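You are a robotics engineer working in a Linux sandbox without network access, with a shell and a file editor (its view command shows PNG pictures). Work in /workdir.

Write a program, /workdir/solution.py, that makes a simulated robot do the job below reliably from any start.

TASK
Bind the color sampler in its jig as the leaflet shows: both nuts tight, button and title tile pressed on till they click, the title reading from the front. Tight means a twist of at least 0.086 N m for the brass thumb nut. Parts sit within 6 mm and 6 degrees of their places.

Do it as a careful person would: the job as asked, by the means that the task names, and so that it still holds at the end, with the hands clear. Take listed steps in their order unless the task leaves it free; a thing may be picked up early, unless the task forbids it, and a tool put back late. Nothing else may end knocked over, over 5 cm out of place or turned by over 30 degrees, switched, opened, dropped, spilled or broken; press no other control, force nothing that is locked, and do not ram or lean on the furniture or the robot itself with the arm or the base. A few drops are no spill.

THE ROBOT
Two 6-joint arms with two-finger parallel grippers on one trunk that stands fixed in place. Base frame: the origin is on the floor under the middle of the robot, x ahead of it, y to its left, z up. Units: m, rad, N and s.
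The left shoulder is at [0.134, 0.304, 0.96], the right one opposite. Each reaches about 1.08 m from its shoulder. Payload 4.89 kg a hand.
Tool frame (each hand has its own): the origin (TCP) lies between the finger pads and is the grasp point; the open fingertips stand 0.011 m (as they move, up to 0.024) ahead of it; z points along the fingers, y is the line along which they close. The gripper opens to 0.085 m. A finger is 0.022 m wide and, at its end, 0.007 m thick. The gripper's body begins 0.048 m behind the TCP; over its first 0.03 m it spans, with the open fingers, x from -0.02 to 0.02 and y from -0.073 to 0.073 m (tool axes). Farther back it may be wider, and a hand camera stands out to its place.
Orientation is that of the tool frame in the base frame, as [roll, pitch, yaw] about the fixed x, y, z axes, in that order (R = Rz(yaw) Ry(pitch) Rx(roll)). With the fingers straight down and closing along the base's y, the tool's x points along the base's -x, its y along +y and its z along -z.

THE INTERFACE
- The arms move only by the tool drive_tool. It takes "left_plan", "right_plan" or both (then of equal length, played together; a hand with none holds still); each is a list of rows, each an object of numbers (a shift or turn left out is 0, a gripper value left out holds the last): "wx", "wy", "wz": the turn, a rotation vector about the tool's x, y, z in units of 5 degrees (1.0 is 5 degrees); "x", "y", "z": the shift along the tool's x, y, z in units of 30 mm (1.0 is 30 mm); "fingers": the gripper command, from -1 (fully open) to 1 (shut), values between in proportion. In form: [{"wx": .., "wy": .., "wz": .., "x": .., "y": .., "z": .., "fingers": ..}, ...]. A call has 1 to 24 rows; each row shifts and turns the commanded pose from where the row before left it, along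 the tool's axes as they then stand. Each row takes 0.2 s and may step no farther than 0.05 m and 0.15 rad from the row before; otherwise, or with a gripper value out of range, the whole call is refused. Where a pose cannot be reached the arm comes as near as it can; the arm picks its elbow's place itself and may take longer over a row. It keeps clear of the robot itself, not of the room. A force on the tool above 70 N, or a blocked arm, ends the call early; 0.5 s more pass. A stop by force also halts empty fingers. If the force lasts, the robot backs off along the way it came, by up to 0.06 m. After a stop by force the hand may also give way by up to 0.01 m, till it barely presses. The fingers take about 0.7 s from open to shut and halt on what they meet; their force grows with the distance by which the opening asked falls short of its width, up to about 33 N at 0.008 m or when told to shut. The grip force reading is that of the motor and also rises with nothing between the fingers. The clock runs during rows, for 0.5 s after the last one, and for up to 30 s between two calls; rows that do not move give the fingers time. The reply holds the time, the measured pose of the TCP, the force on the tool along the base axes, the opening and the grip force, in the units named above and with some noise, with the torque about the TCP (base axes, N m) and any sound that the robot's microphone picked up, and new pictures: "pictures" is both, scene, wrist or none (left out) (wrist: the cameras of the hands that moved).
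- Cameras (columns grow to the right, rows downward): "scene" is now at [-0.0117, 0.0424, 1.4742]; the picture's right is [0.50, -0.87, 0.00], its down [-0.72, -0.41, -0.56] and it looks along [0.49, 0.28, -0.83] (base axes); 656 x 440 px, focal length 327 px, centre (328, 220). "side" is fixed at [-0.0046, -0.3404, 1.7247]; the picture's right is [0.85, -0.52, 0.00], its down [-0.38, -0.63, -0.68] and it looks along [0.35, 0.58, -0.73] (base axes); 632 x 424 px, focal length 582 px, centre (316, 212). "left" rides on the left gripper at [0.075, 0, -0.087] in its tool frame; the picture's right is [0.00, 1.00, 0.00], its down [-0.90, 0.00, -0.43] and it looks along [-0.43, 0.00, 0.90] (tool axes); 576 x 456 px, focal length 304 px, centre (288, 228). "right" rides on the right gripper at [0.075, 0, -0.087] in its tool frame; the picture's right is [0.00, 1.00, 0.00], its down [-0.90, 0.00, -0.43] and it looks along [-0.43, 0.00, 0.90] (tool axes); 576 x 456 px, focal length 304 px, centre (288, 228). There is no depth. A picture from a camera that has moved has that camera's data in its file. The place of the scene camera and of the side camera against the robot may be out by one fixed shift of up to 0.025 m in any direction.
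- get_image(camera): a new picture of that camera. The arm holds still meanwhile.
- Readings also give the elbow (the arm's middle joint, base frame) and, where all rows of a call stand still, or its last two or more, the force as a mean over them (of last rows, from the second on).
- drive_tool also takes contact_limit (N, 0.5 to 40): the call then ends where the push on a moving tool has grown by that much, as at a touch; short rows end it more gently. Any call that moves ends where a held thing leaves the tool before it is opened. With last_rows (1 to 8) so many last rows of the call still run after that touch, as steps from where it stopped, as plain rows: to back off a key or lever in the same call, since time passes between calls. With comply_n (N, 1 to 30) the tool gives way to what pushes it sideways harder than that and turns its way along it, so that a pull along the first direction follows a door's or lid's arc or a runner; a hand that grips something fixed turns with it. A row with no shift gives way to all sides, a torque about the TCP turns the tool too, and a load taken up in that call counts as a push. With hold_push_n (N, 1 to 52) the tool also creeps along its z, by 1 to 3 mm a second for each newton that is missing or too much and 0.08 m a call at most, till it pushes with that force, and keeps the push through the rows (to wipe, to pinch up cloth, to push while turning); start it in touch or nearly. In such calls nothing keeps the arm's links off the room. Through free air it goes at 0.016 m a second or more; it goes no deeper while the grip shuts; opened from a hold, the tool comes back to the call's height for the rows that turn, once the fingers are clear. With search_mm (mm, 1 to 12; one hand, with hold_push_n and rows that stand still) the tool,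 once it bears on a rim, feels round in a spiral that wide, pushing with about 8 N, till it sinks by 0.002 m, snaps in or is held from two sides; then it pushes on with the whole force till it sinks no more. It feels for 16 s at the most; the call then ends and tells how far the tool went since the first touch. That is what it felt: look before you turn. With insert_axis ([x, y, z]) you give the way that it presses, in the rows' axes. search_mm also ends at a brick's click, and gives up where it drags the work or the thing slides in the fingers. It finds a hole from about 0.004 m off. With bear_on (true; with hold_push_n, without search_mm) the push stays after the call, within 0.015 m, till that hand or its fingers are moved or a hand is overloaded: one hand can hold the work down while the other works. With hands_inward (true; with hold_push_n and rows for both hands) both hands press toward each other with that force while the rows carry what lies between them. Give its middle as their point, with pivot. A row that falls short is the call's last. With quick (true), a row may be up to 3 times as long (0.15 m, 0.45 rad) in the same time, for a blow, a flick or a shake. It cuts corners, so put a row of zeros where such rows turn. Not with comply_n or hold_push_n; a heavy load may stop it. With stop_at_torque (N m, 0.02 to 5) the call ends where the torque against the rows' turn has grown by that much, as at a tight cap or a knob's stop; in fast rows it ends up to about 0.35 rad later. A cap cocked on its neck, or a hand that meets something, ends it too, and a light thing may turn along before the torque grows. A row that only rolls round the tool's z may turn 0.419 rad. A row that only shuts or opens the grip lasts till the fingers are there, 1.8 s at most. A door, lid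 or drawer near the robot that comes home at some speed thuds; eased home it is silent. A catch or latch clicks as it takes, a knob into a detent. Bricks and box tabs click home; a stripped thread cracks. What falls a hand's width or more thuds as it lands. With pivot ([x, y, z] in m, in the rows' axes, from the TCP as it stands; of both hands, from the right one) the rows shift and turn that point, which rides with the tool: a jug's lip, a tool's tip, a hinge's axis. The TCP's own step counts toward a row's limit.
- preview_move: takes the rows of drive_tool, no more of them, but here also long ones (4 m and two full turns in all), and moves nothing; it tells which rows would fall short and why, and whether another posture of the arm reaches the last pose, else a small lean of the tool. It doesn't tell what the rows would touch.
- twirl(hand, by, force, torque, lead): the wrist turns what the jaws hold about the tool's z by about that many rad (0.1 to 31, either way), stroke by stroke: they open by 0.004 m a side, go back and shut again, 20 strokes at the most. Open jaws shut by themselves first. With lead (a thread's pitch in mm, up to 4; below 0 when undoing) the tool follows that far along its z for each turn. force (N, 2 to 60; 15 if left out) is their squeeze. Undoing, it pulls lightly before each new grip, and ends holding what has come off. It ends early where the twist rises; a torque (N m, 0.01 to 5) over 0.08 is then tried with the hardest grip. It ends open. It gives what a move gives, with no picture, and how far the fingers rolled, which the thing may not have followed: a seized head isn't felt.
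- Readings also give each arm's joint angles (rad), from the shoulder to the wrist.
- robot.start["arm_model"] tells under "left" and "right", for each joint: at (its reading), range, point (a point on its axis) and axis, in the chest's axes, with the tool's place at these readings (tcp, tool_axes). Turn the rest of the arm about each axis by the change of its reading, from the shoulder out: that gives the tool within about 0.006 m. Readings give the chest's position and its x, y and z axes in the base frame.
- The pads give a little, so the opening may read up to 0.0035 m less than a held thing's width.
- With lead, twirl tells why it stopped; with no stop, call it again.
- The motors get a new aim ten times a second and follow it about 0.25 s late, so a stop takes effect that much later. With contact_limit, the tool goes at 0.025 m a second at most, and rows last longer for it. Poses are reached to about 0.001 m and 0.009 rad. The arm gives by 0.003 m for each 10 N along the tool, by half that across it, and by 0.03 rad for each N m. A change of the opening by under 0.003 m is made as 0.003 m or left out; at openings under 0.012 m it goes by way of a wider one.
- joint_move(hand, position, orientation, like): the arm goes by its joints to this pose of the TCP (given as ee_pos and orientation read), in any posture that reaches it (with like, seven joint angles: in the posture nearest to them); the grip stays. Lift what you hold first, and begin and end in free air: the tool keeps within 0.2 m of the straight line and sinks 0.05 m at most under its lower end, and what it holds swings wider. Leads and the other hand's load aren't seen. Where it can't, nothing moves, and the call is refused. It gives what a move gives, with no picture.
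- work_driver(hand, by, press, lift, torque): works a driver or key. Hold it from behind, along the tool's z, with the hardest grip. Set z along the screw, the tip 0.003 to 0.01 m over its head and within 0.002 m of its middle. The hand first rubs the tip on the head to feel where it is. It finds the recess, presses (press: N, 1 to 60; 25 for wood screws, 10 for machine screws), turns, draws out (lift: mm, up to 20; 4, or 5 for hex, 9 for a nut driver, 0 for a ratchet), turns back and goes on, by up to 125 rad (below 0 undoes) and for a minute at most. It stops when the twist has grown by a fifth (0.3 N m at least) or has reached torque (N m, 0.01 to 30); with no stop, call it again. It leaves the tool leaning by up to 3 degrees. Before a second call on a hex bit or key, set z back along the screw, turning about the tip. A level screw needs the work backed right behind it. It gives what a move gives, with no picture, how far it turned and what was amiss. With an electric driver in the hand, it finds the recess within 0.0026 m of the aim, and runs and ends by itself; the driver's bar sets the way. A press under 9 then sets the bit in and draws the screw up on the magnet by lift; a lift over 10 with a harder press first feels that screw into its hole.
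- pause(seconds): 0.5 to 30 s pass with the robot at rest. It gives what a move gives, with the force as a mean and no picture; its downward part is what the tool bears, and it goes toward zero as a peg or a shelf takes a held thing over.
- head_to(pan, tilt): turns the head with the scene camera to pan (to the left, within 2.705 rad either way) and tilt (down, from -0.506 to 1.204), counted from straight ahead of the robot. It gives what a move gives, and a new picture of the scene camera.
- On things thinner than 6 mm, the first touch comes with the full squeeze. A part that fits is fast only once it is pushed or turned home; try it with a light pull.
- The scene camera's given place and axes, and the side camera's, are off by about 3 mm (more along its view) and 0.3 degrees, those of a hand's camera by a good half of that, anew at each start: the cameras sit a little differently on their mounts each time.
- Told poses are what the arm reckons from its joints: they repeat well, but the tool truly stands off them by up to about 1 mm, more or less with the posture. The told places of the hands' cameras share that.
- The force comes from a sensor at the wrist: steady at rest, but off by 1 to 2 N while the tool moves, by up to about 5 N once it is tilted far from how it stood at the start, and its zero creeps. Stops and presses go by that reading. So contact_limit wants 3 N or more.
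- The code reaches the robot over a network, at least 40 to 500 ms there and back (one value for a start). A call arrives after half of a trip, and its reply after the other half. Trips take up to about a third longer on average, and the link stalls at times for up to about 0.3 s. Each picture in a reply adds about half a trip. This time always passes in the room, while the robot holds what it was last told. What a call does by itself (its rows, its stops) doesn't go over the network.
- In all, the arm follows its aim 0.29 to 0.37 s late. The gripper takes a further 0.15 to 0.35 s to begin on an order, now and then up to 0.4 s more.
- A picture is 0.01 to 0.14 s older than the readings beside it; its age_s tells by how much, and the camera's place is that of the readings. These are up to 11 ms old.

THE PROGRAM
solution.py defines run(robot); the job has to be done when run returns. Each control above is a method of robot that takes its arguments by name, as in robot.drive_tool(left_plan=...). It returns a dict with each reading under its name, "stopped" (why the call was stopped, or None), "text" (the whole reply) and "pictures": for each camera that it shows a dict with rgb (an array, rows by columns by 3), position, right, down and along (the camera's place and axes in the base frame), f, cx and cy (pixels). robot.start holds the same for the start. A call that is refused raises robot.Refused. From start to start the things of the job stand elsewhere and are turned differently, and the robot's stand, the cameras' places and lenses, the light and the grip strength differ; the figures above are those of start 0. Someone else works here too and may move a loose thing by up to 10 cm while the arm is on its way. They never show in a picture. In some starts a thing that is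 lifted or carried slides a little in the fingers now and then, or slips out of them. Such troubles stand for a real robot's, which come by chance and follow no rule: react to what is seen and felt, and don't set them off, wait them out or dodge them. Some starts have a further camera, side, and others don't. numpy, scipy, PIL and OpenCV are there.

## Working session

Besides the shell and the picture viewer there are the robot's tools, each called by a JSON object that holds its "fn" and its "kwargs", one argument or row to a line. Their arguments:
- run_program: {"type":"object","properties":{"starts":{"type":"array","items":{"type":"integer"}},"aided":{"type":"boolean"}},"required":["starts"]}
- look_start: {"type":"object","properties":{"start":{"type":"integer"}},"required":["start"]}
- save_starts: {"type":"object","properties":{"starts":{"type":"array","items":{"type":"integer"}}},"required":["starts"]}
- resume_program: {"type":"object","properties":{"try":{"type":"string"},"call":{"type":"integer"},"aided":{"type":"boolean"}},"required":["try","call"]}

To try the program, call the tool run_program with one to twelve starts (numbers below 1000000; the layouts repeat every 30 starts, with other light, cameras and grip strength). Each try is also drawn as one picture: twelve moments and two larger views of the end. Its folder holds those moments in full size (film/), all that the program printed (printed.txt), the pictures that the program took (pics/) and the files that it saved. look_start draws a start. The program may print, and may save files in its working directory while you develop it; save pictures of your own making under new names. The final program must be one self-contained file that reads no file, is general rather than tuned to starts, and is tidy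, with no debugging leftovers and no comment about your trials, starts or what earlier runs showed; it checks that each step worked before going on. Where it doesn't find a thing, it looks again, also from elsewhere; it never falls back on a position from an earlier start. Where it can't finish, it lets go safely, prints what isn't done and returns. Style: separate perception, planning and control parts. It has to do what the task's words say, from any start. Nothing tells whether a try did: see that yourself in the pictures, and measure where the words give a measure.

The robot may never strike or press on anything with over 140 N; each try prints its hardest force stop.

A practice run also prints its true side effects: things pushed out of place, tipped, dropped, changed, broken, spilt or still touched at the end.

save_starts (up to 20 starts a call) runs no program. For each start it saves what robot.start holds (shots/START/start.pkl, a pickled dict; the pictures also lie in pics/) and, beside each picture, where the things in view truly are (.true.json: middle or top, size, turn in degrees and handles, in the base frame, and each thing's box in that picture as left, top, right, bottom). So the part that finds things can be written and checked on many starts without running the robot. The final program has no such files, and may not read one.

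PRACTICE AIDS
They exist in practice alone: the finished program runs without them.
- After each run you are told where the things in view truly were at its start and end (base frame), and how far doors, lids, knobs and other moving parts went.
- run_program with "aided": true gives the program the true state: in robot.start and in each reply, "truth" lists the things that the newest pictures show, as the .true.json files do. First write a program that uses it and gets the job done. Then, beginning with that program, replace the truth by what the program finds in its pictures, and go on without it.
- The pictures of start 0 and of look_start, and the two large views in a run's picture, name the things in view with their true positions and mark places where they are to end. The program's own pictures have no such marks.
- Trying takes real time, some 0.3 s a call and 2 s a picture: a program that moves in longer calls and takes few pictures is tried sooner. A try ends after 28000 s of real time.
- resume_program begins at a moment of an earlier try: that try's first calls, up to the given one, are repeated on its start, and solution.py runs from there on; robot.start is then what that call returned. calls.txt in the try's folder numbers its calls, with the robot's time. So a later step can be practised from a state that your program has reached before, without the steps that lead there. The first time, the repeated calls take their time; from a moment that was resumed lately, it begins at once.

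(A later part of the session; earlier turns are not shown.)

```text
truly, at the end (base frame, m): blue painted leaf middle [0.483, 0.608, 0.757], turned -84.0 degrees; cream spacer strip middle [0.36, 0.425, 0.755], turned -90.0 degrees; green painted leaf middle [0.362, 0.015, 0.757], turned -78.0 degrees; cream spacer strip middle [0.36, 0.37, 0.755], turned -90.0 degrees; yellow painted leaf middle [0.341, 0.584, 0.757], turned -94.0 degrees; cream spacer strip middle [0.354, 0.323, 0.755], turned -87.0 degrees; orange painted leaf middle [0.465, 0.018, 0.757], turned -87.0 degrees; cream spacer strip middle [0.355, 0.257, 0.755], turned -89.0 degrees; red painted leaf middle [0.625, 0.589, 0.743], turned -96.0 degrees; cream spacer strip middle [0.36, 0.205, 0.755], turned -90.0 degrees; black front cover middle [0.545, 0.03, 0.758], turned -90.0 degrees; brass thumb nut middle [0.422, 0.484, 0.745], turned -17.0 degrees; brass thumb nut middle [0.548, 0.373, 0.745], turned -116.0 degrees; title tile middle [0.456, 0.163, 0.744], turned 1.0 degrees; teal button middle [0.529, 0.186, 0.745], turned -113.0 degrees; black back cover middle [0.49, 0.315, 0.772], turned -90.0 degrees
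go [0.42  0.505 1.   ] err [0.2 0.1 0.5] [-0.0006  0.001   0.0017] t 1.3 [-0.532, -0.178, 0.0, 2.068, 1.716, 1.672, -0.522]
go [0.42  0.125 1.   ] err [-1.1 -0.2 -0.8] [ 0.0055  0.001  -0.0005] t 4.3 [0.36, 0.04, 0.0, 1.868, 1.717, 1.504, 0.353]
go [0.49  0.315 0.87 ] err [ 0.8  0.3 -0.5] [-0.0066 -0.002  -0.0016] t 7.0 [-0.073, 0.093, 0.0, 2.243, 2.337, 1.564, -0.073]
go [0.48  0.315 0.87 ] err [ 0.3 -1.  -0.5] [-0.002   0.0016  0.0018] t 10.6 [-0.068, 0.072, 0.0, 2.267, 2.337, 1.571, 1.504]
go [0.46  0.375 0.9  ] err [  9.  -27.4 -13.9] [-1.1000e-03 -4.4000e-03 -1.4968e+00] t 14.4 [-0.155, -0.007, 0.0, 2.293, 2.288, 1.567, 3.06]
go [0.471 0.308 0.83 ] err [-2.4 40.3 55. ] [-1.1000e-03 -4.4000e-03 -1.4988e+00] t 16.0 [-0.157, -0.007, 0.0, 2.297, 2.29, 1.567, 3.056]
go [0.509 0.308 0.83 ] err [-39.8  41.4  54.9] [-1.1000e-03 -4.4000e-03 -1.4908e+00] t 17.6 [-0.159, -0.005, 0.0, 2.295, 2.29, 1.567, 3.061]
go [0.483 0.608 0.835] err [ -14.  -255.    49.8] [-0.0063 -0.0129 -1.5865] t 19.4 [-0.175, -0.01, 0.0, 2.3, 2.293, 1.559, 3.056]
go [0.625 0.589 0.835] err [-154.2 -231.9   49.1] [-0.0058 -0.0119 -1.3631] t 21.0 [-0.183, -0.005, 0.0, 2.299, 2.295, 1.559, 3.061]
go [0.341 0.584 0.835] err [ 128.5 -223.    48. ] [-0.0063 -0.0129 -1.389 ] t 22.6 [-0.194, -0.007, 0.0, 2.306, 2.3, 1.559, 3.06]
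go [0.422 0.484 0.83 ] err [  46.8 -121.3   52.9] [-0.0094 -0.0188 -1.4498] t 24.2 [-0.204, -0.012, 0.0, 2.311, 2.302, 1.55, 3.058]
go [0.36  0.425 0.83 ] err [106.9 -61.   52.8] [-0.01   -0.0197 -1.4418] t 25.9 [-0.208, -0.017, 0.0, 2.314, 2.302, 1.55, 3.063]
go [0.548 0.373 0.83 ] err [-80.5  -7.6  51.7] [-0.01   -0.0197 -1.4418] t 27.5 [-0.211, -0.014, 0.0, 2.314, 2.306, 1.552, 3.06]
go [0.36 0.37 0.83] err [106.9  -2.6  51.8] [-0.014  -0.0277 -1.4328] t 29.1 [-0.222, -0.019, 0.0, 2.32, 2.307, 1.541, 3.058]
go [0.529 0.186 0.83 ] err [-62.1 181.4  51.8] [-0.014  -0.0277 -1.4328] t 30.7 [-0.222, -0.019, 0.0, 2.32, 2.307, 1.543, 3.058]
go [0.456 0.163 0.83 ] err [ 10.4 204.1  51. ] [-0.014  -0.0277 -1.4328] t 32.4 [-0.222, -0.019, 0.0, 2.323, 2.309, 1.543, 3.058]
go [0.545 0.03  0.835] err [-78.7 337.2  46. ] [-0.0238 -0.0292 -1.4257] t 34.0 [-0.227, -0.017, 0.0, 2.32, 2.302, 1.536, 3.06]
go [0.465 0.018 0.835] err [  1.3 349.2  46. ] [-0.0232 -0.03   -1.478 ] t 35.6 [-0.227, -0.017, 0.0, 2.321, 2.302, 1.536, 3.06]
go [0.362 0.015 0.835] err [103.7 351.3  46.2] [-0.0233 -0.0433 -1.6351] t 37.3 [-0.23, -0.021, 0.0, 2.325, 2.304, 1.527, 3.056]

start 40: the program ran to its end; ended at 43 s after 38 calls; force stops 0; side effects: none; picture: runs/006_start40/film.png
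truly, at the start (base frame, m): blue painted leaf middle [0.477, 0.602, 0.757], turned -83.0 degrees; cream spacer strip middle [0.359, 0.434, 0.755], turned -93.0 degrees; green painted leaf middle [0.332, 0.012, 0.757], turned -84.0 degrees; cream spacer strip middle [0.358, 0.367, 0.755], turned -89.0 degrees; yellow painted leaf middle [0.352, 0.603, 0.757], turned -85.0 degrees; cream spacer strip middle [0.362, 0.326, 0.755], turned -87.0 degrees; orange painted leaf middle [0.434, 0.013, 0.757], turned -91.0 degrees; cream spacer strip middle [0.367, 0.251, 0.755], turned -92.0 degrees; red painted leaf middle [0.602, 0.63, 0.754], turned -72.0 degrees; cream spacer strip middle [0.36, 0.205, 0.755], turned -90.0 degrees; black front cover middle [0.545, 0.03, 0.758], turned -90.0 degrees; brass thumb nut middle [0.389, 0.474, 0.745], turned -109.0 degrees; brass thumb nut middle [0.419, 0.433, 0.745], turned -85.0 degrees; title tile middle [0.407, 0.144, 0.744], turned -60.0 degrees; teal button middle [0.473, 0.145, 0.745], turned -84.0 degrees; green sample album middle [0.539, -0.329, 1.122], turned -90.0 degrees
truly, at the end (base frame, m): blue painted leaf middle [0.477, 0.602, 0.757], turned -83.0 degrees; cream spacer strip middle [0.359, 0.434, 0.755], turned -93.0 degrees; green painted leaf middle [0.332, 0.012, 0.757], turned -84.0 degrees; cream spacer strip middle [0.358, 0.367, 0.755], turned -89.0 degrees; yellow painted leaf middle [0.352, 0.603, 0.757], turned -85.0 degrees; cream spacer strip middle [0.362, 0.326, 0.755], turned -87.0 degrees; orange painted leaf middle [0.434, 0.013, 0.757], turned -91.0 degrees; cream spacer strip middle [0.367, 0.251, 0.755], turned -92.0 degrees; red painted leaf middle [0.602, 0.63, 0.754], turned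 -72.0 degrees; cream spacer strip middle [0.36, 0.205, 0.755], turned -90.0 degrees; black front cover middle [0.545, 0.03, 0.758], turned -90.0 degrees; brass thumb nut middle [0.389, 0.474, 0.745], turned -109.0 degrees; brass thumb nut middle [0.419, 0.433, 0.745], turned -85.0 degrees; title tile middle [0.407, 0.144, 0.744], turned -60.0 degrees; teal button middle [0.473, 0.145, 0.745], turned -84.0 degrees; green sample album middle [0.539, -0.329, 1.122], turned -90.0 degrees
go [0.42  0.505 1.   ] err [ 0.3  0.1 -0.2] [-0.0006  0.006   0.0007] t 1.3 [-0.531, -0.175, 0.0, 2.068, 1.716, 1.676, -0.522]
go [0.42  0.125 1.   ] err [-0.7 -0.1 -0.6] [ 0.0016 -0.004  -0.0019] t 4.2 [0.358, 0.038, 0.0, 1.869, 1.723, 1.504, 0.351]
go [0.49  0.315 0.87 ] err [0.  0.6 0.2] [0.0006 0.002  0.0004] t 6.5 [-0.07, 0.091, 0.0, 2.243, 2.332, 1.571, -0.068]
go [0.48  0.315 0.87 ] err [ 0.3 -0.6  0.7] [-0.     -0.0036 -0.0002] t 9.8 [-0.068, 0.068, 0.0, 2.269, 2.34, 1.571, 1.503]
go [0.46  0.375 0.9  ] err [-0.9  0.6 -1.1] [-0.005   0.0016 -0.0008] t 15.3 [-0.232, -0.068, 0.0, 2.307, 2.236, 1.566, -1.803]
go [0.471 0.308 0.83 ] err [ 0.7  0.7 -0.5] [ 0.003  -0.0006  0.0032] t 17.0 [-0.052, 0.15, 0.0, 2.327, 2.478, 1.574, -1.62]
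go [0.509 0.308 0.83 ] err [ 0.3 -0.4 -0.2] [ 0.002  -0.0006  0.0032] t 18.5 [-0.047, 0.223, 0.0, 2.229, 2.454, 1.573, -1.614]
go [0.602 0.63  0.835] err [ 0.9 -1.2  0.5] [-0.0024 -0.0024  0.    ] t 21.8 [-0.6, 0.436, 0.0, 1.887, 2.323, 1.567, -1.857]
go [0.352 0.603 0.835] err [-0.1  1.7  0.2] [ 0.0008  0.0027 -0.0031] t 24.9 [-0.96, -0.059, 0.0, 2.531, 2.471, 1.573, -2.449]
go [0.477 0.602 0.835] err [ 0.4 -0.5  0.6] [ 0.0018  0.0018 -0.002 ] t 26.7 [-0.709, 0.195, 0.0, 2.246, 2.44, 1.573, -2.159]
go [0.389 0.474 0.83 ] err [-0.6 -0.4 -0.8] [ 0.003  -0.0016  0.0032] t 28.6 [-0.574, -0.077, 0.0, 2.571, 2.499, 1.573, -2.142]
go [0.359 0.434 0.83 ] err [0.1 0.7 0.4] [-0.002  -0.0016  0.0032] t 30.1 [-0.515, -0.187, 0.0, 2.649, 2.463, 1.567, -2.082]
go [0.419 0.433 0.83 ] err [ 0.3 -0.6  0. ] [-0.003   0.0016 -0.0048] t 31.5 [-0.419, -0.005, 0.0, 2.499, 2.491, 1.567, -1.995]
go [0.358 0.367 0.83 ] err [0.  0.4 0.3] [0.005  0.0016 0.0052] t 33.0 [-0.279, -0.171, 0.0, 2.641, 2.468, 1.576, -1.847]
go [0.473 0.145 0.83 ] err [-1.  -0.6  0.6] [ 0.002   0.0036 -0.0048] t 35.4 [0.316, 0.286, 0.0, 2.136, 2.419, 1.571, -1.26]
go [0.407 0.144 0.83 ] err [0.5 0.2 0.2] [-0.007  -0.0136  0.0053] t 36.8 [0.363, 0.18, 0.0, 2.293, 2.489, 1.571, -1.203]
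go [0.545 0.03  0.835] err [-0.6 -1.  -1.5] [ 0.006   0.0066 -0.0038] t 38.7 [0.463, 0.518, 0.0, 1.752, 2.262, 1.573, -1.112]
go [0.434 0.013 0.835] err [-0.3  0.3  0.2] [-0.0041 -0.0035 -0.0013] t 40.4 [0.581, 0.38, 0.0, 1.977, 2.363, 1.569, -1.007]
go [0.332 0.012 0.835] err [-0.1 -0.1  0.8] [-0.0032  0.0013  0.0015] t 42.4 [0.705, 0.264, 0.0, 2.15, 2.414, 1.567, -0.761]

start 42: the program ran to its end; ended at 40 s after 38 calls; force stops 0; side effects: none; picture: runs/006_start42/film.png
truly, at the start (base frame, m): blue painted leaf middle [0.504, 0.6, 0.757], turned -83.0 degrees; cream spacer strip middle [0.358, 0.425, 0.755], turned -86.0 degrees; green painted leaf middle [0.344, 0.017, 0.757], turned -92.0 degrees; cream spacer strip middle [0.359, 0.372, 0.755], turned -88.0 degrees; yellow painted leaf middle [0.345, 0.618, 0.757], turned -101.0 degrees; cream spacer strip middle [0.356, 0.31, 0.755], turned -85.0 degrees; orange painted leaf middle [0.439, 0.012, 0.757], turned -91.0 degrees; cream spacer strip middle [0.359, 0.253, 0.755], turned -82.0 degrees; red painted leaf middle [0.6, 0.614, 0.753], turned -96.0 degrees; cream spacer strip middle [0.365, 0.204, 0.755], turned -93.0 degrees; black front cover middle [0.545, 0.03, 0.758], turned -90.0 degrees; brass thumb nut middle [0.42, 0.514, 0.745], turned -169.0 degrees; brass thumb nut middle [0.529, 0.459, 0.745], turned -72.0 degrees; title tile middle [0.442, 0.136, 0.744], turned -85.0 degrees; teal button middle [0.496, 0.185, 0.745], turned -60.0 degrees; black sample album middle [0.535, -0.373, 1.088], turned -90.0 degrees
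truly, at the end (base frame, m): blue painted leaf middle [0.504, 0.6, 0.757], turned -83.0 degrees; cream spacer strip middle [0.358, 0.425, 0.755], turned -86.0 degrees; green painted leaf middle [0.344, 0.017, 0.757], turned -92.0 degrees; cream spacer strip middle [0.359, 0.372, 0.755], turned -88.0 degrees; yellow painted leaf middle [0.345, 0.618, 0.757], turned -101.0 degrees; cream spacer strip middle [0.356, 0.31, 0.755], turned -85.0 degrees; orange painted leaf middle [0.439, 0.012, 0.757], turned -91.0 degrees; cream spacer strip middle [0.359, 0.253, 0.755], turned -82.0 degrees; red painted leaf middle [0.6, 0.614, 0.753], turned -96.0 degrees; cream spacer strip middle [0.365, 0.204, 0.755], turned -93.0 degrees; black front cover middle [0.545, 0.03, 0.758], turned -90.0 degrees; brass thumb nut middle [0.42, 0.514, 0.745], turned -169.0 degrees; brass thumb nut middle [0.529, 0.459, 0.745], turned -72.0 degrees; title tile middle [0.442, 0.136, 0.744], turned -85.0 degrees; teal button middle [0.496, 0.185, 0.745], turned -60.0 degrees; black sample album middle [0.535, -0.373, 1.088], turned -90.0 degrees
go [0.42  0.505 1.   ] err [ 0.3 -0.5 -0.2] [-0.0016 -0.001   0.0019] t 1.1 [-0.532, -0.178, 0.0, 2.07, 1.719, 1.67, -0.522]
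go [0.42  0.125 1.   ] err [-1.6  0.6 -0.4] [-0.0004  0.001   0.0017] t 3.9 [0.356, 0.037, 0.0, 1.871, 1.719, 1.501, 0.351]
go [0.49  0.315 0.87 ] err [1.7 0.5 0.9] [0.0016 0.004  0.0006] t 6.0 [-0.068, 0.094, 0.0, 2.236, 2.327, 1.573, -0.07]
go [0.48  0.315 0.87 ] err [ 0.4  0.1 -0.1] [ 0.002  -0.0016 -0.0072] t 9.2 [-0.068, 0.07, 0.0, 2.269, 2.34, 1.573, 1.496]
go [0.46  0.375 0.9  ] err [-1.2  0.1  0. ] [-0.006  -0.0004  0.0052] t 14.6 [-0.232, -0.072, 0.0, 2.307, 2.234, 1.566, -1.798]
go [0.471 0.308 0.83 ] err [ 0.   0.  -0.9] [ 0.003  -0.0004 -0.0018] t 16.2 [-0.051, 0.15, 0.0, 2.328, 2.478, 1.574, -1.625]
go [0.509 0.308 0.83 ] err [0.4 0.3 0.5] [ 0.002  -0.0004 -0.0018] t 17.3 [-0.049, 0.222, 0.0, 2.227, 2.449, 1.573, -1.621]
go [0.345 0.618 0.835] err [-1.2 -0.2 -0.6] [-0.0023 -0.0012  0.0072] t 19.9 [-1.009, -0.058, 0.0, 2.531, 2.475, 1.567, -2.765]
go [0.6   0.614 0.835] err [ 0.9 -1.5  0.1] [ 0.0002  0.0016 -0.0051] t 22.3 [-0.578, 0.424, 0.0, 1.908, 2.33, 1.573, -2.257]
go [0.504 0.6   0.835] err [-0.7 -0.1 -0.5] [ 0.0009 -0.0075  0.002 ] t 23.9 [-0.67, 0.241, 0.0, 2.187, 2.435, 1.569, -2.117]
go [0.42  0.514 0.83 ] err [0.  0.7 0.9] [-0.      0.0036  0.0032] t 25.6 [-0.625, 0.024, 0.0, 2.464, 2.487, 1.573, -2.192]
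go [0.529 0.459 0.83 ] err [-0.3 -1.3 -0.2] [ 0.002   0.0086 -0.0068] t 27.2 [-0.367, 0.239, 0.0, 2.203, 2.436, 1.576, -1.944]
go [0.358 0.425 0.83 ] err [ 0.1 -0.3 -1.6] [-0.003  -0.0066  0.0042] t 29.1 [-0.489, -0.185, 0.0, 2.658, 2.477, 1.566, -2.056]
go [0.359 0.372 0.83 ] err [-0.1  0.3  0.9] [ 0.009   0.0016 -0.0058] t 30.5 [-0.293, -0.173, 0.0, 2.639, 2.468, 1.58, -1.869]
go [0.496 0.185 0.83 ] err [1.  0.5 0.7] [-0.003  -0.0036  0.0032] t 32.6 [0.216, 0.283, 0.0, 2.142, 2.429, 1.567, -1.351]
go [0.442 0.136 0.83 ] err [-0.3  0.2  1.2] [-0.004   0.0016  0.0032] t 34.1 [0.351, 0.244, 0.0, 2.196, 2.44, 1.566, -1.215]
go [0.545 0.03  0.835] err [ 0.3 -0.4 -0.4] [ 0.      0.0004 -0.0038] t 36.0 [0.461, 0.513, 0.0, 1.759, 2.274, 1.571, -1.114]
go [0.344 0.017 0.835] err [-0.3  0.3 -0.2] [-0.     -0.0006  0.0071] t 38.0 [0.682, 0.269, 0.0, 2.145, 2.414, 1.571, -0.916]
go [0.439 0.012 0.835] err [ 0.7 -1.1  0. ] [ 0.0001  0.0066 -0.0103] t 39.4 [0.578, 0.394, 0.0, 1.953, 2.34, 1.567, -1.021]

start 44: the program ran to its end; ended at 42 s after 38 calls; force stops 0; side effects: none; picture: runs/006_start44/film.png
truly, at the start (base frame, m): blue painted leaf middle [0.46, 0.603, 0.757], turned -85.0 degrees; cream spacer strip middle [0.356, 0.427, 0.755], turned -85.0 degrees; green painted leaf middle [0.358, 0.035, 0.757], turned -85.0 degrees; cream spacer strip middle [0.362, 0.377, 0.755], turned -90.0 degrees; yellow painted leaf middle [0.363, 0.606, 0.757], turned -88.0 degrees; cream spacer strip middle [0.356, 0.313, 0.755], turned -86.0 degrees; orange painted leaf middle [0.449, 0.019, 0.757], turned -88.0 degrees; cream spacer strip middle [0.356, 0.257, 0.755], turned -88.0 degrees; red painted leaf middle [0.587, 0.623, 0.757], turned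 -81.0 degrees; cream spacer strip middle [0.364, 0.197, 0.755], turned -96.0 degrees; black front cover middle [0.545, 0.03, 0.758], turned -90.0 degrees; brass thumb nut middle [0.454, 0.457, 0.745], turned 20.0 degrees; brass thumb nut middle [0.56, 0.333, 0.745], turned -97.0 degrees; title tile middle [0.431, 0.156, 0.744], turned -103.0 degrees; teal button middle [0.575, 0.176, 0.745], turned -93.0 degrees; black sample album middle [0.535, -0.373, 1.088], turned -90.0 degrees
truly, at the end (base frame, m): blue painted leaf middle [0.46, 0.603, 0.757], turned -85.0 degrees; cream spacer strip middle [0.356, 0.427, 0.755], turned -85.0 degrees; green painted leaf middle [0.358, 0.035, 0.757], turned -85.0 degrees; cream spacer strip middle [0.362, 0.377, 0.755], turned -90.0 degrees; yellow painted leaf middle [0.363, 0.606, 0.757], turned -88.0 degrees; cream spacer strip middle [0.356, 0.313, 0.755], turned -86.0 degrees; orange painted leaf middle [0.449, 0.019, 0.757], turned -88.0 degrees; cream spacer strip middle [0.356, 0.257, 0.755], turned -88.0 degrees; red painted leaf middle [0.587, 0.623, 0.757], turned -81.0 degrees; cream spacer strip middle [0.364, 0.197, 0.755], turned -96.0 degrees; black front cover middle [0.545, 0.03, 0.758], turned -90.0 degrees; brass thumb nut middle [0.454, 0.457, 0.745], turned 20.0 degrees; brass thumb nut middle [0.56, 0.333, 0.745], turned -97.0 degrees; title tile middle [0.431, 0.156, 0.744], turned -103.0 degrees; teal button middle [0.575, 0.176, 0.745], turned -93.0 degrees; black sample album middle [0.535, -0.373, 1.088], turned -90.0 degrees
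go [0.42  0.505 1.   ] err [-0.1  0.5 -0.2] [ 0.0006 -0.005   0.0003] t 1.2 [-0.536, -0.182, 0.0, 2.075, 1.724, 1.67, -0.527]
go [0.42  0.125 1.   ] err [-0.9 -1.1  0.3] [ 0.0035  0.004  -0.0003] t 4.0 [0.36, 0.042, 0.0, 1.862, 1.712, 1.503, 0.353]
go [0.49  0.315 0.87 ] err [ 0.3 -0.3 -0.5] [-0.0046  0.005  -0.0006] t 6.3 [-0.07, 0.094, 0.0, 2.241, 2.33, 1.566, -0.07]
go [0.48  0.315 0.87 ] err [ 0.3  0.  -0.6] [-0.     -0.0016 -0.0002] t 9.6 [-0.07, 0.07, 0.0, 2.271, 2.342, 1.571, 1.501]
go [0.46  0.375 0.9  ] err [-0.2  0.4 -0.6] [-0.003   0.0016  0.0032] t 15.2 [-0.23, -0.068, 0.0, 2.306, 2.236, 1.567, -1.798]
go [0.471 0.308 0.83 ] err [-0.2  0.2 -0.1] [ 0.005  -0.0016 -0.0048] t 17.0 [-0.052, 0.147, 0.0, 2.33, 2.48, 1.576, -1.627]
go [0.509 0.308 0.83 ] err [ 0.3  0.3 -0.2] [ 0.     -0.0004  0.0002] t 18.3 [-0.051, 0.223, 0.0, 2.231, 2.452, 1.571, -1.621]
go [0.587 0.623 0.835] err [-0.4  0.6 -0.3] [-0.0019 -0.0009  0.0001] t 20.8 [-0.609, 0.405, 0.0, 1.937, 2.342, 1.569, -2.025]
go [0.363 0.606 0.835] err [ 0.1 -1.5 -0.1] [ 0.0001 -0.0016  0.0023] t 23.0 [-0.934, -0.033, 0.0, 2.508, 2.477, 1.571, -2.468]
go [0.46  0.603 0.835] err [0.5 0.2 0.3] [-0.0001  0.0016 -0.0021] t 24.8 [-0.738, 0.166, 0.0, 2.285, 2.447, 1.573, -2.224]
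go [0.454 0.457 0.83 ] err [-1.2  0.4  0.5] [ 0.004  -0.0036 -0.0018] t 26.7 [-0.442, 0.077, 0.0, 2.414, 2.494, 1.573, -2.012]
go [0.356 0.427 0.83 ] err [ 0.6 -0.3  0.1] [-0.005  -0.0016 -0.0008] t 28.5 [-0.496, -0.194, 0.0, 2.656, 2.461, 1.566, -2.066]
go [0.362 0.377 0.83 ] err [ 0.1  0.  -0.8] [0.005  0.0076 0.0002] t 30.0 [-0.307, -0.155, 0.0, 2.63, 2.47, 1.578, -1.878]
go [0.56  0.333 0.83 ] err [0.2 0.9 0.9] [-0.004   0.0006  0.0002] t 32.2 [-0.098, 0.305, 0.0, 2.107, 2.412, 1.567, -1.669]
go [0.575 0.176 0.83 ] err [ 0.8 -0.3  0.2] [ 0.003  -0.0016  0.0022] t 34.1 [0.208, 0.424, 0.0, 1.923, 2.351, 1.574, -1.363]
go [0.431 0.156 0.83 ] err [ 0.5 -0.1 -0.1] [ 0.     -0.0056  0.0022] t 36.0 [0.321, 0.208, 0.0, 2.253, 2.464, 1.573, -1.248]
go [0.358 0.035 0.835] err [-0.5  0.   0.1] [ 0.0005  0.0057 -0.0051] t 37.8 [0.634, 0.258, 0.0, 2.157, 2.41, 1.569, -0.857]
go [0.545 0.03  0.835] err [0.  1.2 0.8] [-0.002  -0.0016  0.0022] t 40.0 [0.457, 0.51, 0.0, 1.765, 2.276, 1.569, -1.11]
go [0.449 0.019 0.835] err [-0.7 -0.4 -0.4] [ 0.     -0.0004  0.0023] t 41.9 [0.56, 0.394, 0.0, 1.955, 2.351, 1.573, -0.974]

start 46: the program ran to its end; ended at 35 s after 38 calls; force stops 0; side effects: none; picture: runs/006_start46/film.png
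truly, at the start (base frame, m): blue painted leaf middle [0.462, 0.602, 0.757], turned -87.0 degrees; cream spacer strip middle [0.364, 0.431, 0.755], turned -93.0 degrees; green painted leaf middle [0.347, 0.033, 0.757], turned -105.0 degrees; cream spacer strip middle [0.355, 0.388, 0.755], turned -89.0 degrees; yellow painted leaf middle [0.352, 0.586, 0.757], turned -94.0 degrees; cream spacer strip middle [0.357, 0.316, 0.755], turned -93.0 degrees; orange painted leaf middle [0.459, 0.038, 0.757], turned -93.0 degrees; cream spacer strip middle [0.36, 0.249, 0.755], turned -95.0 degrees; red painted leaf middle [0.643, 0.615, 0.743], turned -97.0 degrees; cream spacer strip middle [0.36, 0.205, 0.755], turned -90.0 degrees; black front cover middle [0.545, 0.03, 0.758], turned -90.0 degrees; brass thumb nut middle [0.531, 0.51, 0.745], turned 121.0 degrees; brass thumb nut middle [0.576, 0.506, 0.745], turned -73.0 degrees; title tile middle [0.437, 0.152, 0.744], turned -69.0 degrees; teal button middle [0.577, 0.145, 0.745], turned -14.0 degrees; green sample album middle [0.539, -0.329, 1.122], turned -90.0 degrees
truly, at the end (base frame, m): blue painted leaf middle [0.462, 0.602, 0.757], turned -87.0 degrees; cream spacer strip middle [0.364, 0.431, 0.755], turned -93.0 degrees; green painted leaf middle [0.347, 0.033, 0.757], turned -105.0 degrees; cream spacer strip middle [0.355, 0.388, 0.755], turned -89.0 degrees; yellow painted leaf middle [0.352, 0.586, 0.757], turned -94.0 degrees; cream spacer strip middle [0.357, 0.316, 0.755], turned -93.0 degrees; orange painted leaf middle [0.459, 0.038, 0.757], turned -93.0 degrees; cream spacer strip middle [0.36, 0.249, 0.755], turned -95.0 degrees; red painted leaf middle [0.643, 0.615, 0.743], turned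 -97.0 degrees; cream spacer strip middle [0.36, 0.205, 0.755], turned -90.0 degrees; black front cover middle [0.545, 0.03, 0.758], turned -90.0 degrees; brass thumb nut middle [0.531, 0.51, 0.745], turned 121.0 degrees; brass thumb nut middle [0.576, 0.506, 0.745], turned -73.0 degrees; title tile middle [0.437, 0.152, 0.744], turned -69.0 degrees; teal button middle [0.577, 0.145, 0.745], turned -14.0 degrees; black back cover middle [0.49, 0.315, 0.772], turned -90.0 degrees
2  0.505 1.   ] err [0.1 0.5 0.1] [ 0.0016 -0.001  -0.0009] t 1.2 [-0.534, -0.18, 0.0, 2.072, 1.721, 1.672, -0.524]
go [0.42  0.125 1.   ] err [-0.1 -1.   0.5] [ 0.0035 -0.     -0.0023] t 4.1 [0.36, 0.042, 0.0, 1.862, 1.714, 1.504, 0.353]
go [0.49  0.315 0.87 ] err [-1.   0.3 -1. ] [-0.0126  0.004  -0.0016] t 6.6 [-0.075, 0.091, 0.0, 2.246, 2.332, 1.56, -0.077]
go [0.48  0.315 0.87 ] err [ 0.5 -0.2 -0.4] [ 0.005  -0.0016  0.0048] t 10.0 [-0.066, 0.072, 0.0, 2.267, 2.34, 1.576, 1.51]
go [0.46  0.375 0.9  ] err [  9.3 -28.  -13.5] [ 1.1000e-03  4.4000e-03 -1.5048e+00] t 13.7 [-0.148, -0.005, 0.0, 2.288, 2.283, 1.574, 3.06]
go [0.471 0.308 0.83 ] err [-1.4 40.3 56.1] [ 1.1000e-03  4.4000e-03 -1.4968e+00] t 15.2 [-0.152, -0.005, 0.0, 2.288, 2.281, 1.574, 3.063]
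go [0.509 0.308 0.83 ] err [-39.4  40.2  56.2] [ 1.1000e-03  4.4000e-03 -1.4968e+00] t 16.7 [-0.152, -0.005, 0.0, 2.288, 2.281, 1.574, 3.063]
go [0.643 0.615 0.835] err [-171.5 -261.7   50.2] [-1.3000e-03 -4.3000e-03 -1.3576e+00] t 18.1 [-0.168, -0.002, 0.0, 2.292, 2.29, 1.567, 3.065]
go [0.462 0.602 0.835] err [   9.4 -244.9   49.5] [-9.0000e-04 -4.4000e-03 -1.5232e+00] t 19.5 [-0.178, -0.003, 0.0, 2.293, 2.293, 1.567, 3.063]
go [0.352 0.586 0.835] err [ 117.8 -224.6   48.4] [-0.0065 -0.0067 -1.389 ] t 21.0 [-0.192, -0.007, 0.0, 2.3, 2.293, 1.564, 3.061]
go [0.531 0.51  0.83 ] err [ -61.  -145.6   53.4] [-0.0072 -0.0164 -1.4508] t 22.4 [-0.204, -0.01, 0.0, 2.306, 2.299, 1.555, 3.058]
go [0.576 0.506 0.83 ] err [-105.9 -140.2   53.5] [-0.0158 -0.0146 -1.4417] t 23.8 [-0.209, -0.007, 0.0, 2.3, 2.288, 1.552, 3.061]
go [0.364 0.431 0.83 ] err [105.1 -63.6  52.3] [-0.0174 -0.0132 -1.4417] t 25.3 [-0.215, -0.009, 0.0, 2.306, 2.292, 1.552, 3.056]
go [0.355 0.388 0.83 ] err [112.6 -18.8  52.3] [-0.0181 -0.0242 -1.4297] t 26.7 [-0.225, -0.016, 0.0, 2.314, 2.297, 1.543, 3.058]
go [0.437 0.152 0.83 ] err [ 30.6 217.2  52.4] [-0.0174 -0.0233 -1.4297] t 28.2 [-0.225, -0.016, 0.0, 2.313, 2.297, 1.545, 3.058]
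go [0.577 0.145 0.83 ] err [-109.3  224.5   51.3] [-0.0174 -0.0233 -1.4297] t 29.6 [-0.225, -0.014, 0.0, 2.314, 2.3, 1.545, 3.058]
go [0.459 0.038 0.835] err [  8.7 331.5  46.3] [-0.0179 -0.0227 -1.3774] t 31.1 [-0.225, -0.014, 0.0, 2.314, 2.3, 1.545, 3.058]
go [0.347 0.033 0.835] err [119.8 335.9  46.4] [-0.0238 -0.0283 -1.159 ] t 32.6 [-0.23, -0.019, 0.0, 2.321, 2.306, 1.536, 3.061]
go [0.545 0.03  0.835] err [-78.3 338.9  46.4] [-0.0204 -0.0321 -1.4207] t 34.0 [-0.23, -0.019, 0.0, 2.321, 2.306, 1.536, 3.061]

start 47: the program ran to its end; ended at 25 s after 38 calls; force stops 0; side effects: none; picture: runs/006_start47/film.png
truly, at the start (base frame, m): blue painted leaf middle [0.463, 0.553, 0.757], turned -90.0 degrees; cream spacer strip middle [0.355, 0.376, 0.755], turned -94.0 degrees; green painted leaf middle [0.323, 0.0, 0.756], turned -90.0 degrees; cream spacer strip middle [0.361, 0.314, 0.755], turned -101.0 degrees; yellow painted leaf middle [0.337, 0.563, 0.757], turned -79.0 degrees; cream spacer strip middle [0.36, 0.265, 0.755], turned -90.0 degrees; orange painted leaf middle [0.444, -0.031, 0.757], turned -103.0 degrees; cream spacer strip middle [0.356, 0.203, 0.755], turned -90.0 degrees; red painted leaf middle [0.559, 0.56, 0.757], turned -89.0 degrees; cream spacer strip middle [0.36, 0.155, 0.755], turned -90.0 degrees; black front cover middle [0.545, -0.02, 0.758], turned -90.0 degrees; brass thumb nut middle [0.411, 0.445, 0.745], turned -146.0 degrees; brass thumb nut middle [0.565, 0.372, 0.745], turned -86.0 degrees; title tile middle [0.441, 0.123, 0.744], turned -90.0 degrees; teal button middle [0.547, 0.102, 0.745], turned -101.0 degrees; black sample album middle [0.527, -0.303, 1.083], turned -90.0 degrees
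truly, at the end (base frame, m): blue painted leaf middle [0.463, 0.553, 0.757], turned -90.0 degrees; cream spacer strip middle [0.355, 0.376, 0.755], turned -94.0 degrees; green painted leaf middle [0.323, 0.0, 0.756], turned -90.0 degrees; cream spacer strip middle [0.361, 0.314, 0.755], turned -101.0 degrees; yellow painted leaf middle [0.337, 0.563, 0.757], turned -79.0 degrees; cream spacer strip middle [0.36, 0.265, 0.755], turned -90.0 degrees; orange painted leaf middle [0.444, -0.031, 0.757], turned -103.0 degrees; cream spacer strip middle [0.356, 0.203, 0.755], turned -90.0 degrees; red painted leaf middle [0.559, 0.56, 0.757], turned -89.0 degrees; cream spacer strip middle [0.36, 0.155, 0.755], turned -90.0 degrees; black front cover middle [0.545, -0.02, 0.758], turned -90.0 degrees; brass thumb nut middle [0.411, 0.445, 0.745], turned -146.0 degrees; brass thumb nut middle [0.565, 0.372, 0.745], turned -86.0 degrees; title tile middle [0.441, 0.123, 0.744], turned -90.0 degrees; teal button middle [0.547, 0.102, 0.745], turned -101.0 degrees; black back cover middle [0.49, 0.265, 0.772], turned -90.0 degrees
go [0.42  0.455 1.   ] err [-0.3  0.1  0.6] [-0.0006 -0.003   0.0005] t 1.1 [-0.421, -0.202, 0.0, 2.086, 1.703, 1.649, -0.414]
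go [0.42  0.075 1.   ] err [-1.1  0.1 -0.6] [ 0.0006  0.002  -0.0017] t 3.5 [0.449, 0.112, 0.0, 1.791, 1.721, 1.484, 0.438]
go [0.49  0.265 0.87 ] err [-0.4  0.  -0.4] [-0.0006  0.005   0.0004] t 5.5 [0.047, 0.126, 0.0, 2.204, 2.325, 1.571, 0.047]
go [0.48  0.265 0.87 ] err [ 0.4  0.4 -0.6] [ 0.     -0.0036  0.0038] t 8.4 [0.049, 0.103, 0.0, 2.232, 2.339, 1.571, 1.623]
go [0.46  0.325 0.9  ] err [ 11.2 -29.3 -15.7] [ 0.0035 -0.0044 -1.6248] t 11.4 [-0.024, 0.03, 0.0, 2.264, 2.299, 1.569, 3.063]
go [0.471 0.258 0.83 ] err [-0.5 38.4 54.2] [ 0.0035 -0.0044 -1.6268] t 12.3 [-0.026, 0.028, 0.0, 2.265, 2.299, 1.571, 3.06]
go [0.509 0.258 0.83 ] err [-37.6  39.2  54.1] [-0.0071 -0.0114 -1.6178] t 13.3 [-0.035, 0.028, 0.0, 2.264, 2.293, 1.559, 3.06]
go [0.337 0.563 0.835] err [ 132.5 -262.3   48.3] [-0.0059 -0.014  -1.8008] t 14.2 [-0.044, 0.023, 0.0, 2.272, 2.299, 1.559, 3.06]
go [0.559 0.56  0.835] err [ -88.4 -255.1   48.1] [-0.0061 -0.0123 -1.6183] t 15.2 [-0.054, 0.023, 0.0, 2.272, 2.297, 1.559, 3.058]
go [0.463 0.553 0.835] err [   7.  -244.1   47.3] [-0.0108 -0.0216 -1.5828] t 16.1 [-0.068, 0.019, 0.0, 2.283, 2.307, 1.55, 3.061]
go [0.411 0.445 0.83 ] err [  58.8 -134.2   52.3] [-0.01   -0.0209 -1.5828] t 17.1 [-0.073, 0.017, 0.0, 2.283, 2.306, 1.55, 3.056]
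go [0.355 0.376 0.83 ] err [113.9 -63.4  51.3] [-0.0194 -0.0193 -1.5747] t 18.0 [-0.08, 0.017, 0.0, 2.283, 2.299, 1.546, 3.058]
go [0.565 0.372 0.83 ] err [-95.5 -57.4  51.2] [-0.0216 -0.028  -1.5657] t 18.9 [-0.089, 0.016, 0.0, 2.288, 2.304, 1.538, 3.058]
go [0.361 0.314 0.83 ] err [107.4   2.2  51.3] [-0.0214 -0.0281 -1.5567] t 19.9 [-0.094, 0.012, 0.0, 2.292, 2.304, 1.539, 3.061]
go [0.441 0.123 0.83 ] err [ 27.4 193.2  50.5] [-0.0214 -0.0281 -1.5567] t 20.8 [-0.094, 0.014, 0.0, 2.292, 2.307, 1.539, 3.061]
go [0.547 0.102 0.83 ] err [-78.6 214.2  50.5] [-0.0214 -0.0281 -1.5567] t 21.8 [-0.094, 0.014, 0.0, 2.292, 2.307, 1.539, 3.061]
go [0.323 0.    0.835] err [144.7 315.7  45.3] [-0.0237 -0.0383 -1.5567] t 22.7 [-0.098, 0.009, 0.0, 2.299, 2.313, 1.531, 3.058]
go [ 0.545 -0.02   0.835] err [-77.3 335.7  45.3] [-0.0237 -0.0383 -1.5567] t 23.7 [-0.098, 0.009, 0.0, 2.299, 2.313, 1.531, 3.058]
go [ 0.444 -0.031  0.835] err [ 24.  346.1  45.2] [-0.0364 -0.0296 -1.3207] t 24.6 [-0.098, 0.012, 0.0, 2.292, 2.302, 1.527, 3.067]

start 50: the program ran to its end; ended at 47 s after 38 calls; force stops 0; side effects: none; picture: runs/006_start50/film.png
truly, at the start (base frame, m): blue painted leaf middle [0.451, 0.627, 0.757], turned -88.0 degrees; cream spacer strip middle [0.36, 0.475, 0.755], turned -90.0 degrees; green painted leaf middle [0.354, 0.086, 0.757], turned -84.0 degrees; cream spacer strip middle [0.36, 0.42, 0.755], turned -90.0 degrees; yellow painted leaf middle [0.355, 0.633, 0.757], turned -83.0 degrees; cream spacer strip middle [0.366, 0.371, 0.755], turned -94.0 degrees; orange painted leaf middle [0.45, 0.08, 0.757], turned -92.0 degrees; cream spacer strip middle [0.355, 0.317, 0.755], turned -91.0 degrees; red painted leaf middle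 [0.545, 0.65, 0.757], turned -90.0 degrees; cream spacer strip middle [0.364, 0.244, 0.755], turned -81.0 degrees; black front cover middle [0.545, 0.08, 0.758], turned -90.0 degrees; brass thumb nut middle [0.307, 0.452, 0.745], turned -91.0 degrees; brass thumb nut middle [0.464, 0.499, 0.745], turned -106.0 degrees; title tile middle [0.447, 0.208, 0.744], turned -103.0 degrees; teal button middle [0.536, 0.217, 0.745], turned -57.0 degrees; black sample album middle [0.535, -0.323, 1.088], turned -90.0 degrees
truly, at the end (base frame, m): blue painted leaf middle [0.451, 0.627, 0.757], turned -88.0 degrees; cream spacer strip middle [0.36, 0.475, 0.755], turned -90.0 degrees; green painted leaf middle [0.354, 0.086, 0.757], turned -84.0 degrees; cream spacer strip middle [0.36, 0.42, 0.755], turned -90.0 degrees; yellow painted leaf middle [0.355, 0.633, 0.757], turned -83.0 degrees; cream spacer strip middle [0.366, 0.371, 0.755], turned -94.0 degrees; orange painted leaf middle [0.45, 0.08, 0.757], turned -92.0 degrees; cream spacer strip middle [0.355, 0.317, 0.755], turned -91.0 degrees; red painted leaf middle [0.545, 0.65, 0.757], turned -90.0 degrees; cream spacer strip middle [0.364, 0.244, 0.755], turned -81.0 degrees; black front cover middle [0.545, 0.08, 0.758], turned -90.0 degrees; title tile middle [0.447, 0.208, 0.744], turned -103.0 degrees; teal button middle [0.536, 0.217, 0.745], turned -57.0 degrees; black sample album middle [0.535, -0.323, 1.088], turned -90.0 degrees; purple sample album middle [0.537, -0.152, 0.73], turned -90.0 degrees; green sample album middle [0.539, -0.279, 1.122], turned -90.0 degrees
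go [0.42  0.555 1.   ] err [ 0.1  0.7 -0.3] [-0.0006  0.004   0.0027] t 1.5 [-0.637, -0.14, 0.0, 2.042, 1.737, 1.691, -0.625]
go [0.42  0.175 1.   ] err [-1.2 -0.3 -0.2] [ 0.0055 -0.003  -0.0017] t 4.4 [0.26, -0.03, 0.0, 1.934, 1.712, 1.525, 0.255]
go [0.49  0.365 0.87 ] err [ 0.9 -0.7 -1.2] [-0.0066  0.002   0.0006] t 7.0 [-0.188, 0.075, 0.0, 2.264, 2.335, 1.564, -0.188]
go [0.48  0.365 0.87 ] err [-0.2  0.1 -0.1] [-0.     -0.0056 -0.0032] t 10.5 [-0.192, 0.045, 0.0, 2.297, 2.347, 1.571, 1.375]
go [0.46  0.425 0.9  ] err [-0.3 -0.5  0.8] [ 0.004  -0.0004  0.0002] t 16.2 [-0.351, -0.077, 0.0, 2.309, 2.234, 1.573, -1.922]
go [0.471 0.358 0.83 ] err [ 0.7 -0.4  0.5] [0.002  0.0016 0.0022] t 18.2 [-0.176, 0.126, 0.0, 2.353, 2.477, 1.573, -1.745]
go [0.509 0.358 0.83 ] err [-0.5  0.5  0. ] [-0.      0.0016  0.0022] t 19.7 [-0.164, 0.202, 0.0, 2.257, 2.457, 1.571, -1.733]
go [0.545 0.65  0.835] err [ 1.4 -0.8 -1.1] [-0.      0.0004  0.0022] t 23.3 [-0.693, 0.358, 0.0, 2.018, 2.374, 1.571, -2.26]
go [0.355 0.633 0.835] err [-0.3  1.4 -0.6] [-0.0024  0.0033 -0.007 ] t 26.5 [-1.004, -0.005, 0.0, 2.482, 2.473, 1.573, -2.459]
go [0.451 0.627 0.835] err [-0.1  0.   0.5] [ 0.0002 -0.0046  0.0053] t 28.7 [-0.798, 0.166, 0.0, 2.285, 2.454, 1.567, -2.327]
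go [0.464 0.499 0.83 ] err [-0.5  0.1  1.1] [0.004  0.0036 0.0002] t 30.6 [-0.522, 0.113, 0.0, 2.365, 2.478, 1.576, -2.093]
go [0.36  0.475 0.83 ] err [-0.3  0.2 -1.5] [-0.002  -0.0046  0.0002] t 32.5 [-0.641, -0.162, 0.0, 2.641, 2.484, 1.567, -2.213]
go [0.307 0.452 0.83 ] err [0.2 0.4 0.7] [ 0.     -0.0036  0.0002] t 34.3 [-0.7, -0.401, 0.0, 2.763, 2.365, 1.567, -2.272]
go [0.36 0.42 0.83] err [-0.2  0.1 -0.1] [-0.      0.0016  0.0002] t 36.0 [-0.463, -0.18, 0.0, 2.646, 2.464, 1.573, -2.033]
go [0.536 0.217 0.83 ] err [-0.3 -1.2 -0.1] [-0.      0.0036  0.0002] t 38.5 [0.143, 0.328, 0.0, 2.075, 2.4, 1.571, -1.429]
go [0.447 0.208 0.83 ] err [-0.1  0.8  0.3] [-0.004  -0.0004  0.0002] t 40.4 [0.188, 0.176, 0.0, 2.292, 2.47, 1.567, -1.382]
go [0.354 0.086 0.835] err [-1.  -0.1 -1. ] [ 0.0071 -0.0009 -0.0055] t 42.5 [0.548, 0.176, 0.0, 2.272, 2.447, 1.578, -0.923]
go [0.45  0.08  0.835] err [1.3 0.2 0.3] [-0.007   0.0006  0.0071] t 44.4 [0.45, 0.316, 0.0, 2.075, 2.395, 1.564, -1.148]
go [0.545 0.08  0.835] err [-0.5 -0.5  0.8] [ 0.005  -0.0004 -0.0048] t 46.1 [0.386, 0.457, 0.0, 1.852, 2.306, 1.574, -1.19]

start 52: the program ran to its end; ended at 39 s after 38 calls; force stops 0; side effects: none; picture: runs/006_start52/film.png
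truly, at the start (base frame, m): blue painted leaf middle [0.459, 0.597, 0.757], turned -97.0 degrees; cream spacer strip middle [0.366, 0.426, 0.755], turned -87.0 degrees; green painted leaf middle [0.356, 0.019, 0.757], turned -93.0 degrees; cream spacer strip middle [0.356, 0.373, 0.755], turned -85.0 degrees; yellow painted leaf middle [0.364, 0.614, 0.757], turned -97.0 degrees; cream spacer strip middle [0.356, 0.321, 0.755], turned -83.0 degrees; orange painted leaf middle [0.444, 0.022, 0.757], turned -86.0 degrees; cream spacer strip middle [0.364, 0.267, 0.755], turned -89.0 degrees; red painted leaf middle [0.553, 0.601, 0.757], turned -87.0 degrees; cream spacer strip middle [0.355, 0.201, 0.755], turned -94.0 degrees; black front cover middle [0.545, 0.03, 0.758], turned -90.0 degrees; brass thumb nut middle [0.354, 0.481, 0.745], turned -45.0 degrees; brass thumb nut middle [0.423, 0.446, 0.745], turned -72.0 degrees; title tile middle [0.427, 0.178, 0.744], turned -76.0 degrees; teal button middle [0.5, 0.148, 0.745], turned -78.0 degrees; green sample album middle [0.539, -0.329, 1.122], turned -90.0 degrees
truly, at the end (base frame, m): blue painted leaf middle [0.459, 0.597, 0.757], turned -97.0 degrees; cream spacer strip middle [0.366, 0.426, 0.755], turned -87.0 degrees; green painted leaf middle [0.356, 0.019, 0.757], turned -93.0 degrees; cream spacer strip middle [0.356, 0.373, 0.755], turned -85.0 degrees; yellow painted leaf middle [0.364, 0.614, 0.757], turned -97.0 degrees; cream spacer strip middle [0.356, 0.321, 0.755], turned -83.0 degrees; orange painted leaf middle [0.444, 0.022, 0.757], turned -86.0 degrees; cream spacer strip middle [0.364, 0.267, 0.755], turned -89.0 degrees; red painted leaf middle [0.553, 0.601, 0.757], turned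 -87.0 degrees; cream spacer strip middle [0.355, 0.201, 0.755], turned -94.0 degrees; black front cover middle [0.545, 0.03, 0.758], turned -90.0 degrees; brass thumb nut middle [0.354, 0.481, 0.745], turned -45.0 degrees; brass thumb nut middle [0.423, 0.446, 0.745], turned -72.0 degrees; title tile middle [0.427, 0.178, 0.744], turned -76.0 degrees; teal button middle [0.5, 0.148, 0.745], turned -78.0 degrees; green sample album middle [0.539, -0.329, 1.122], turned -90.0 degrees
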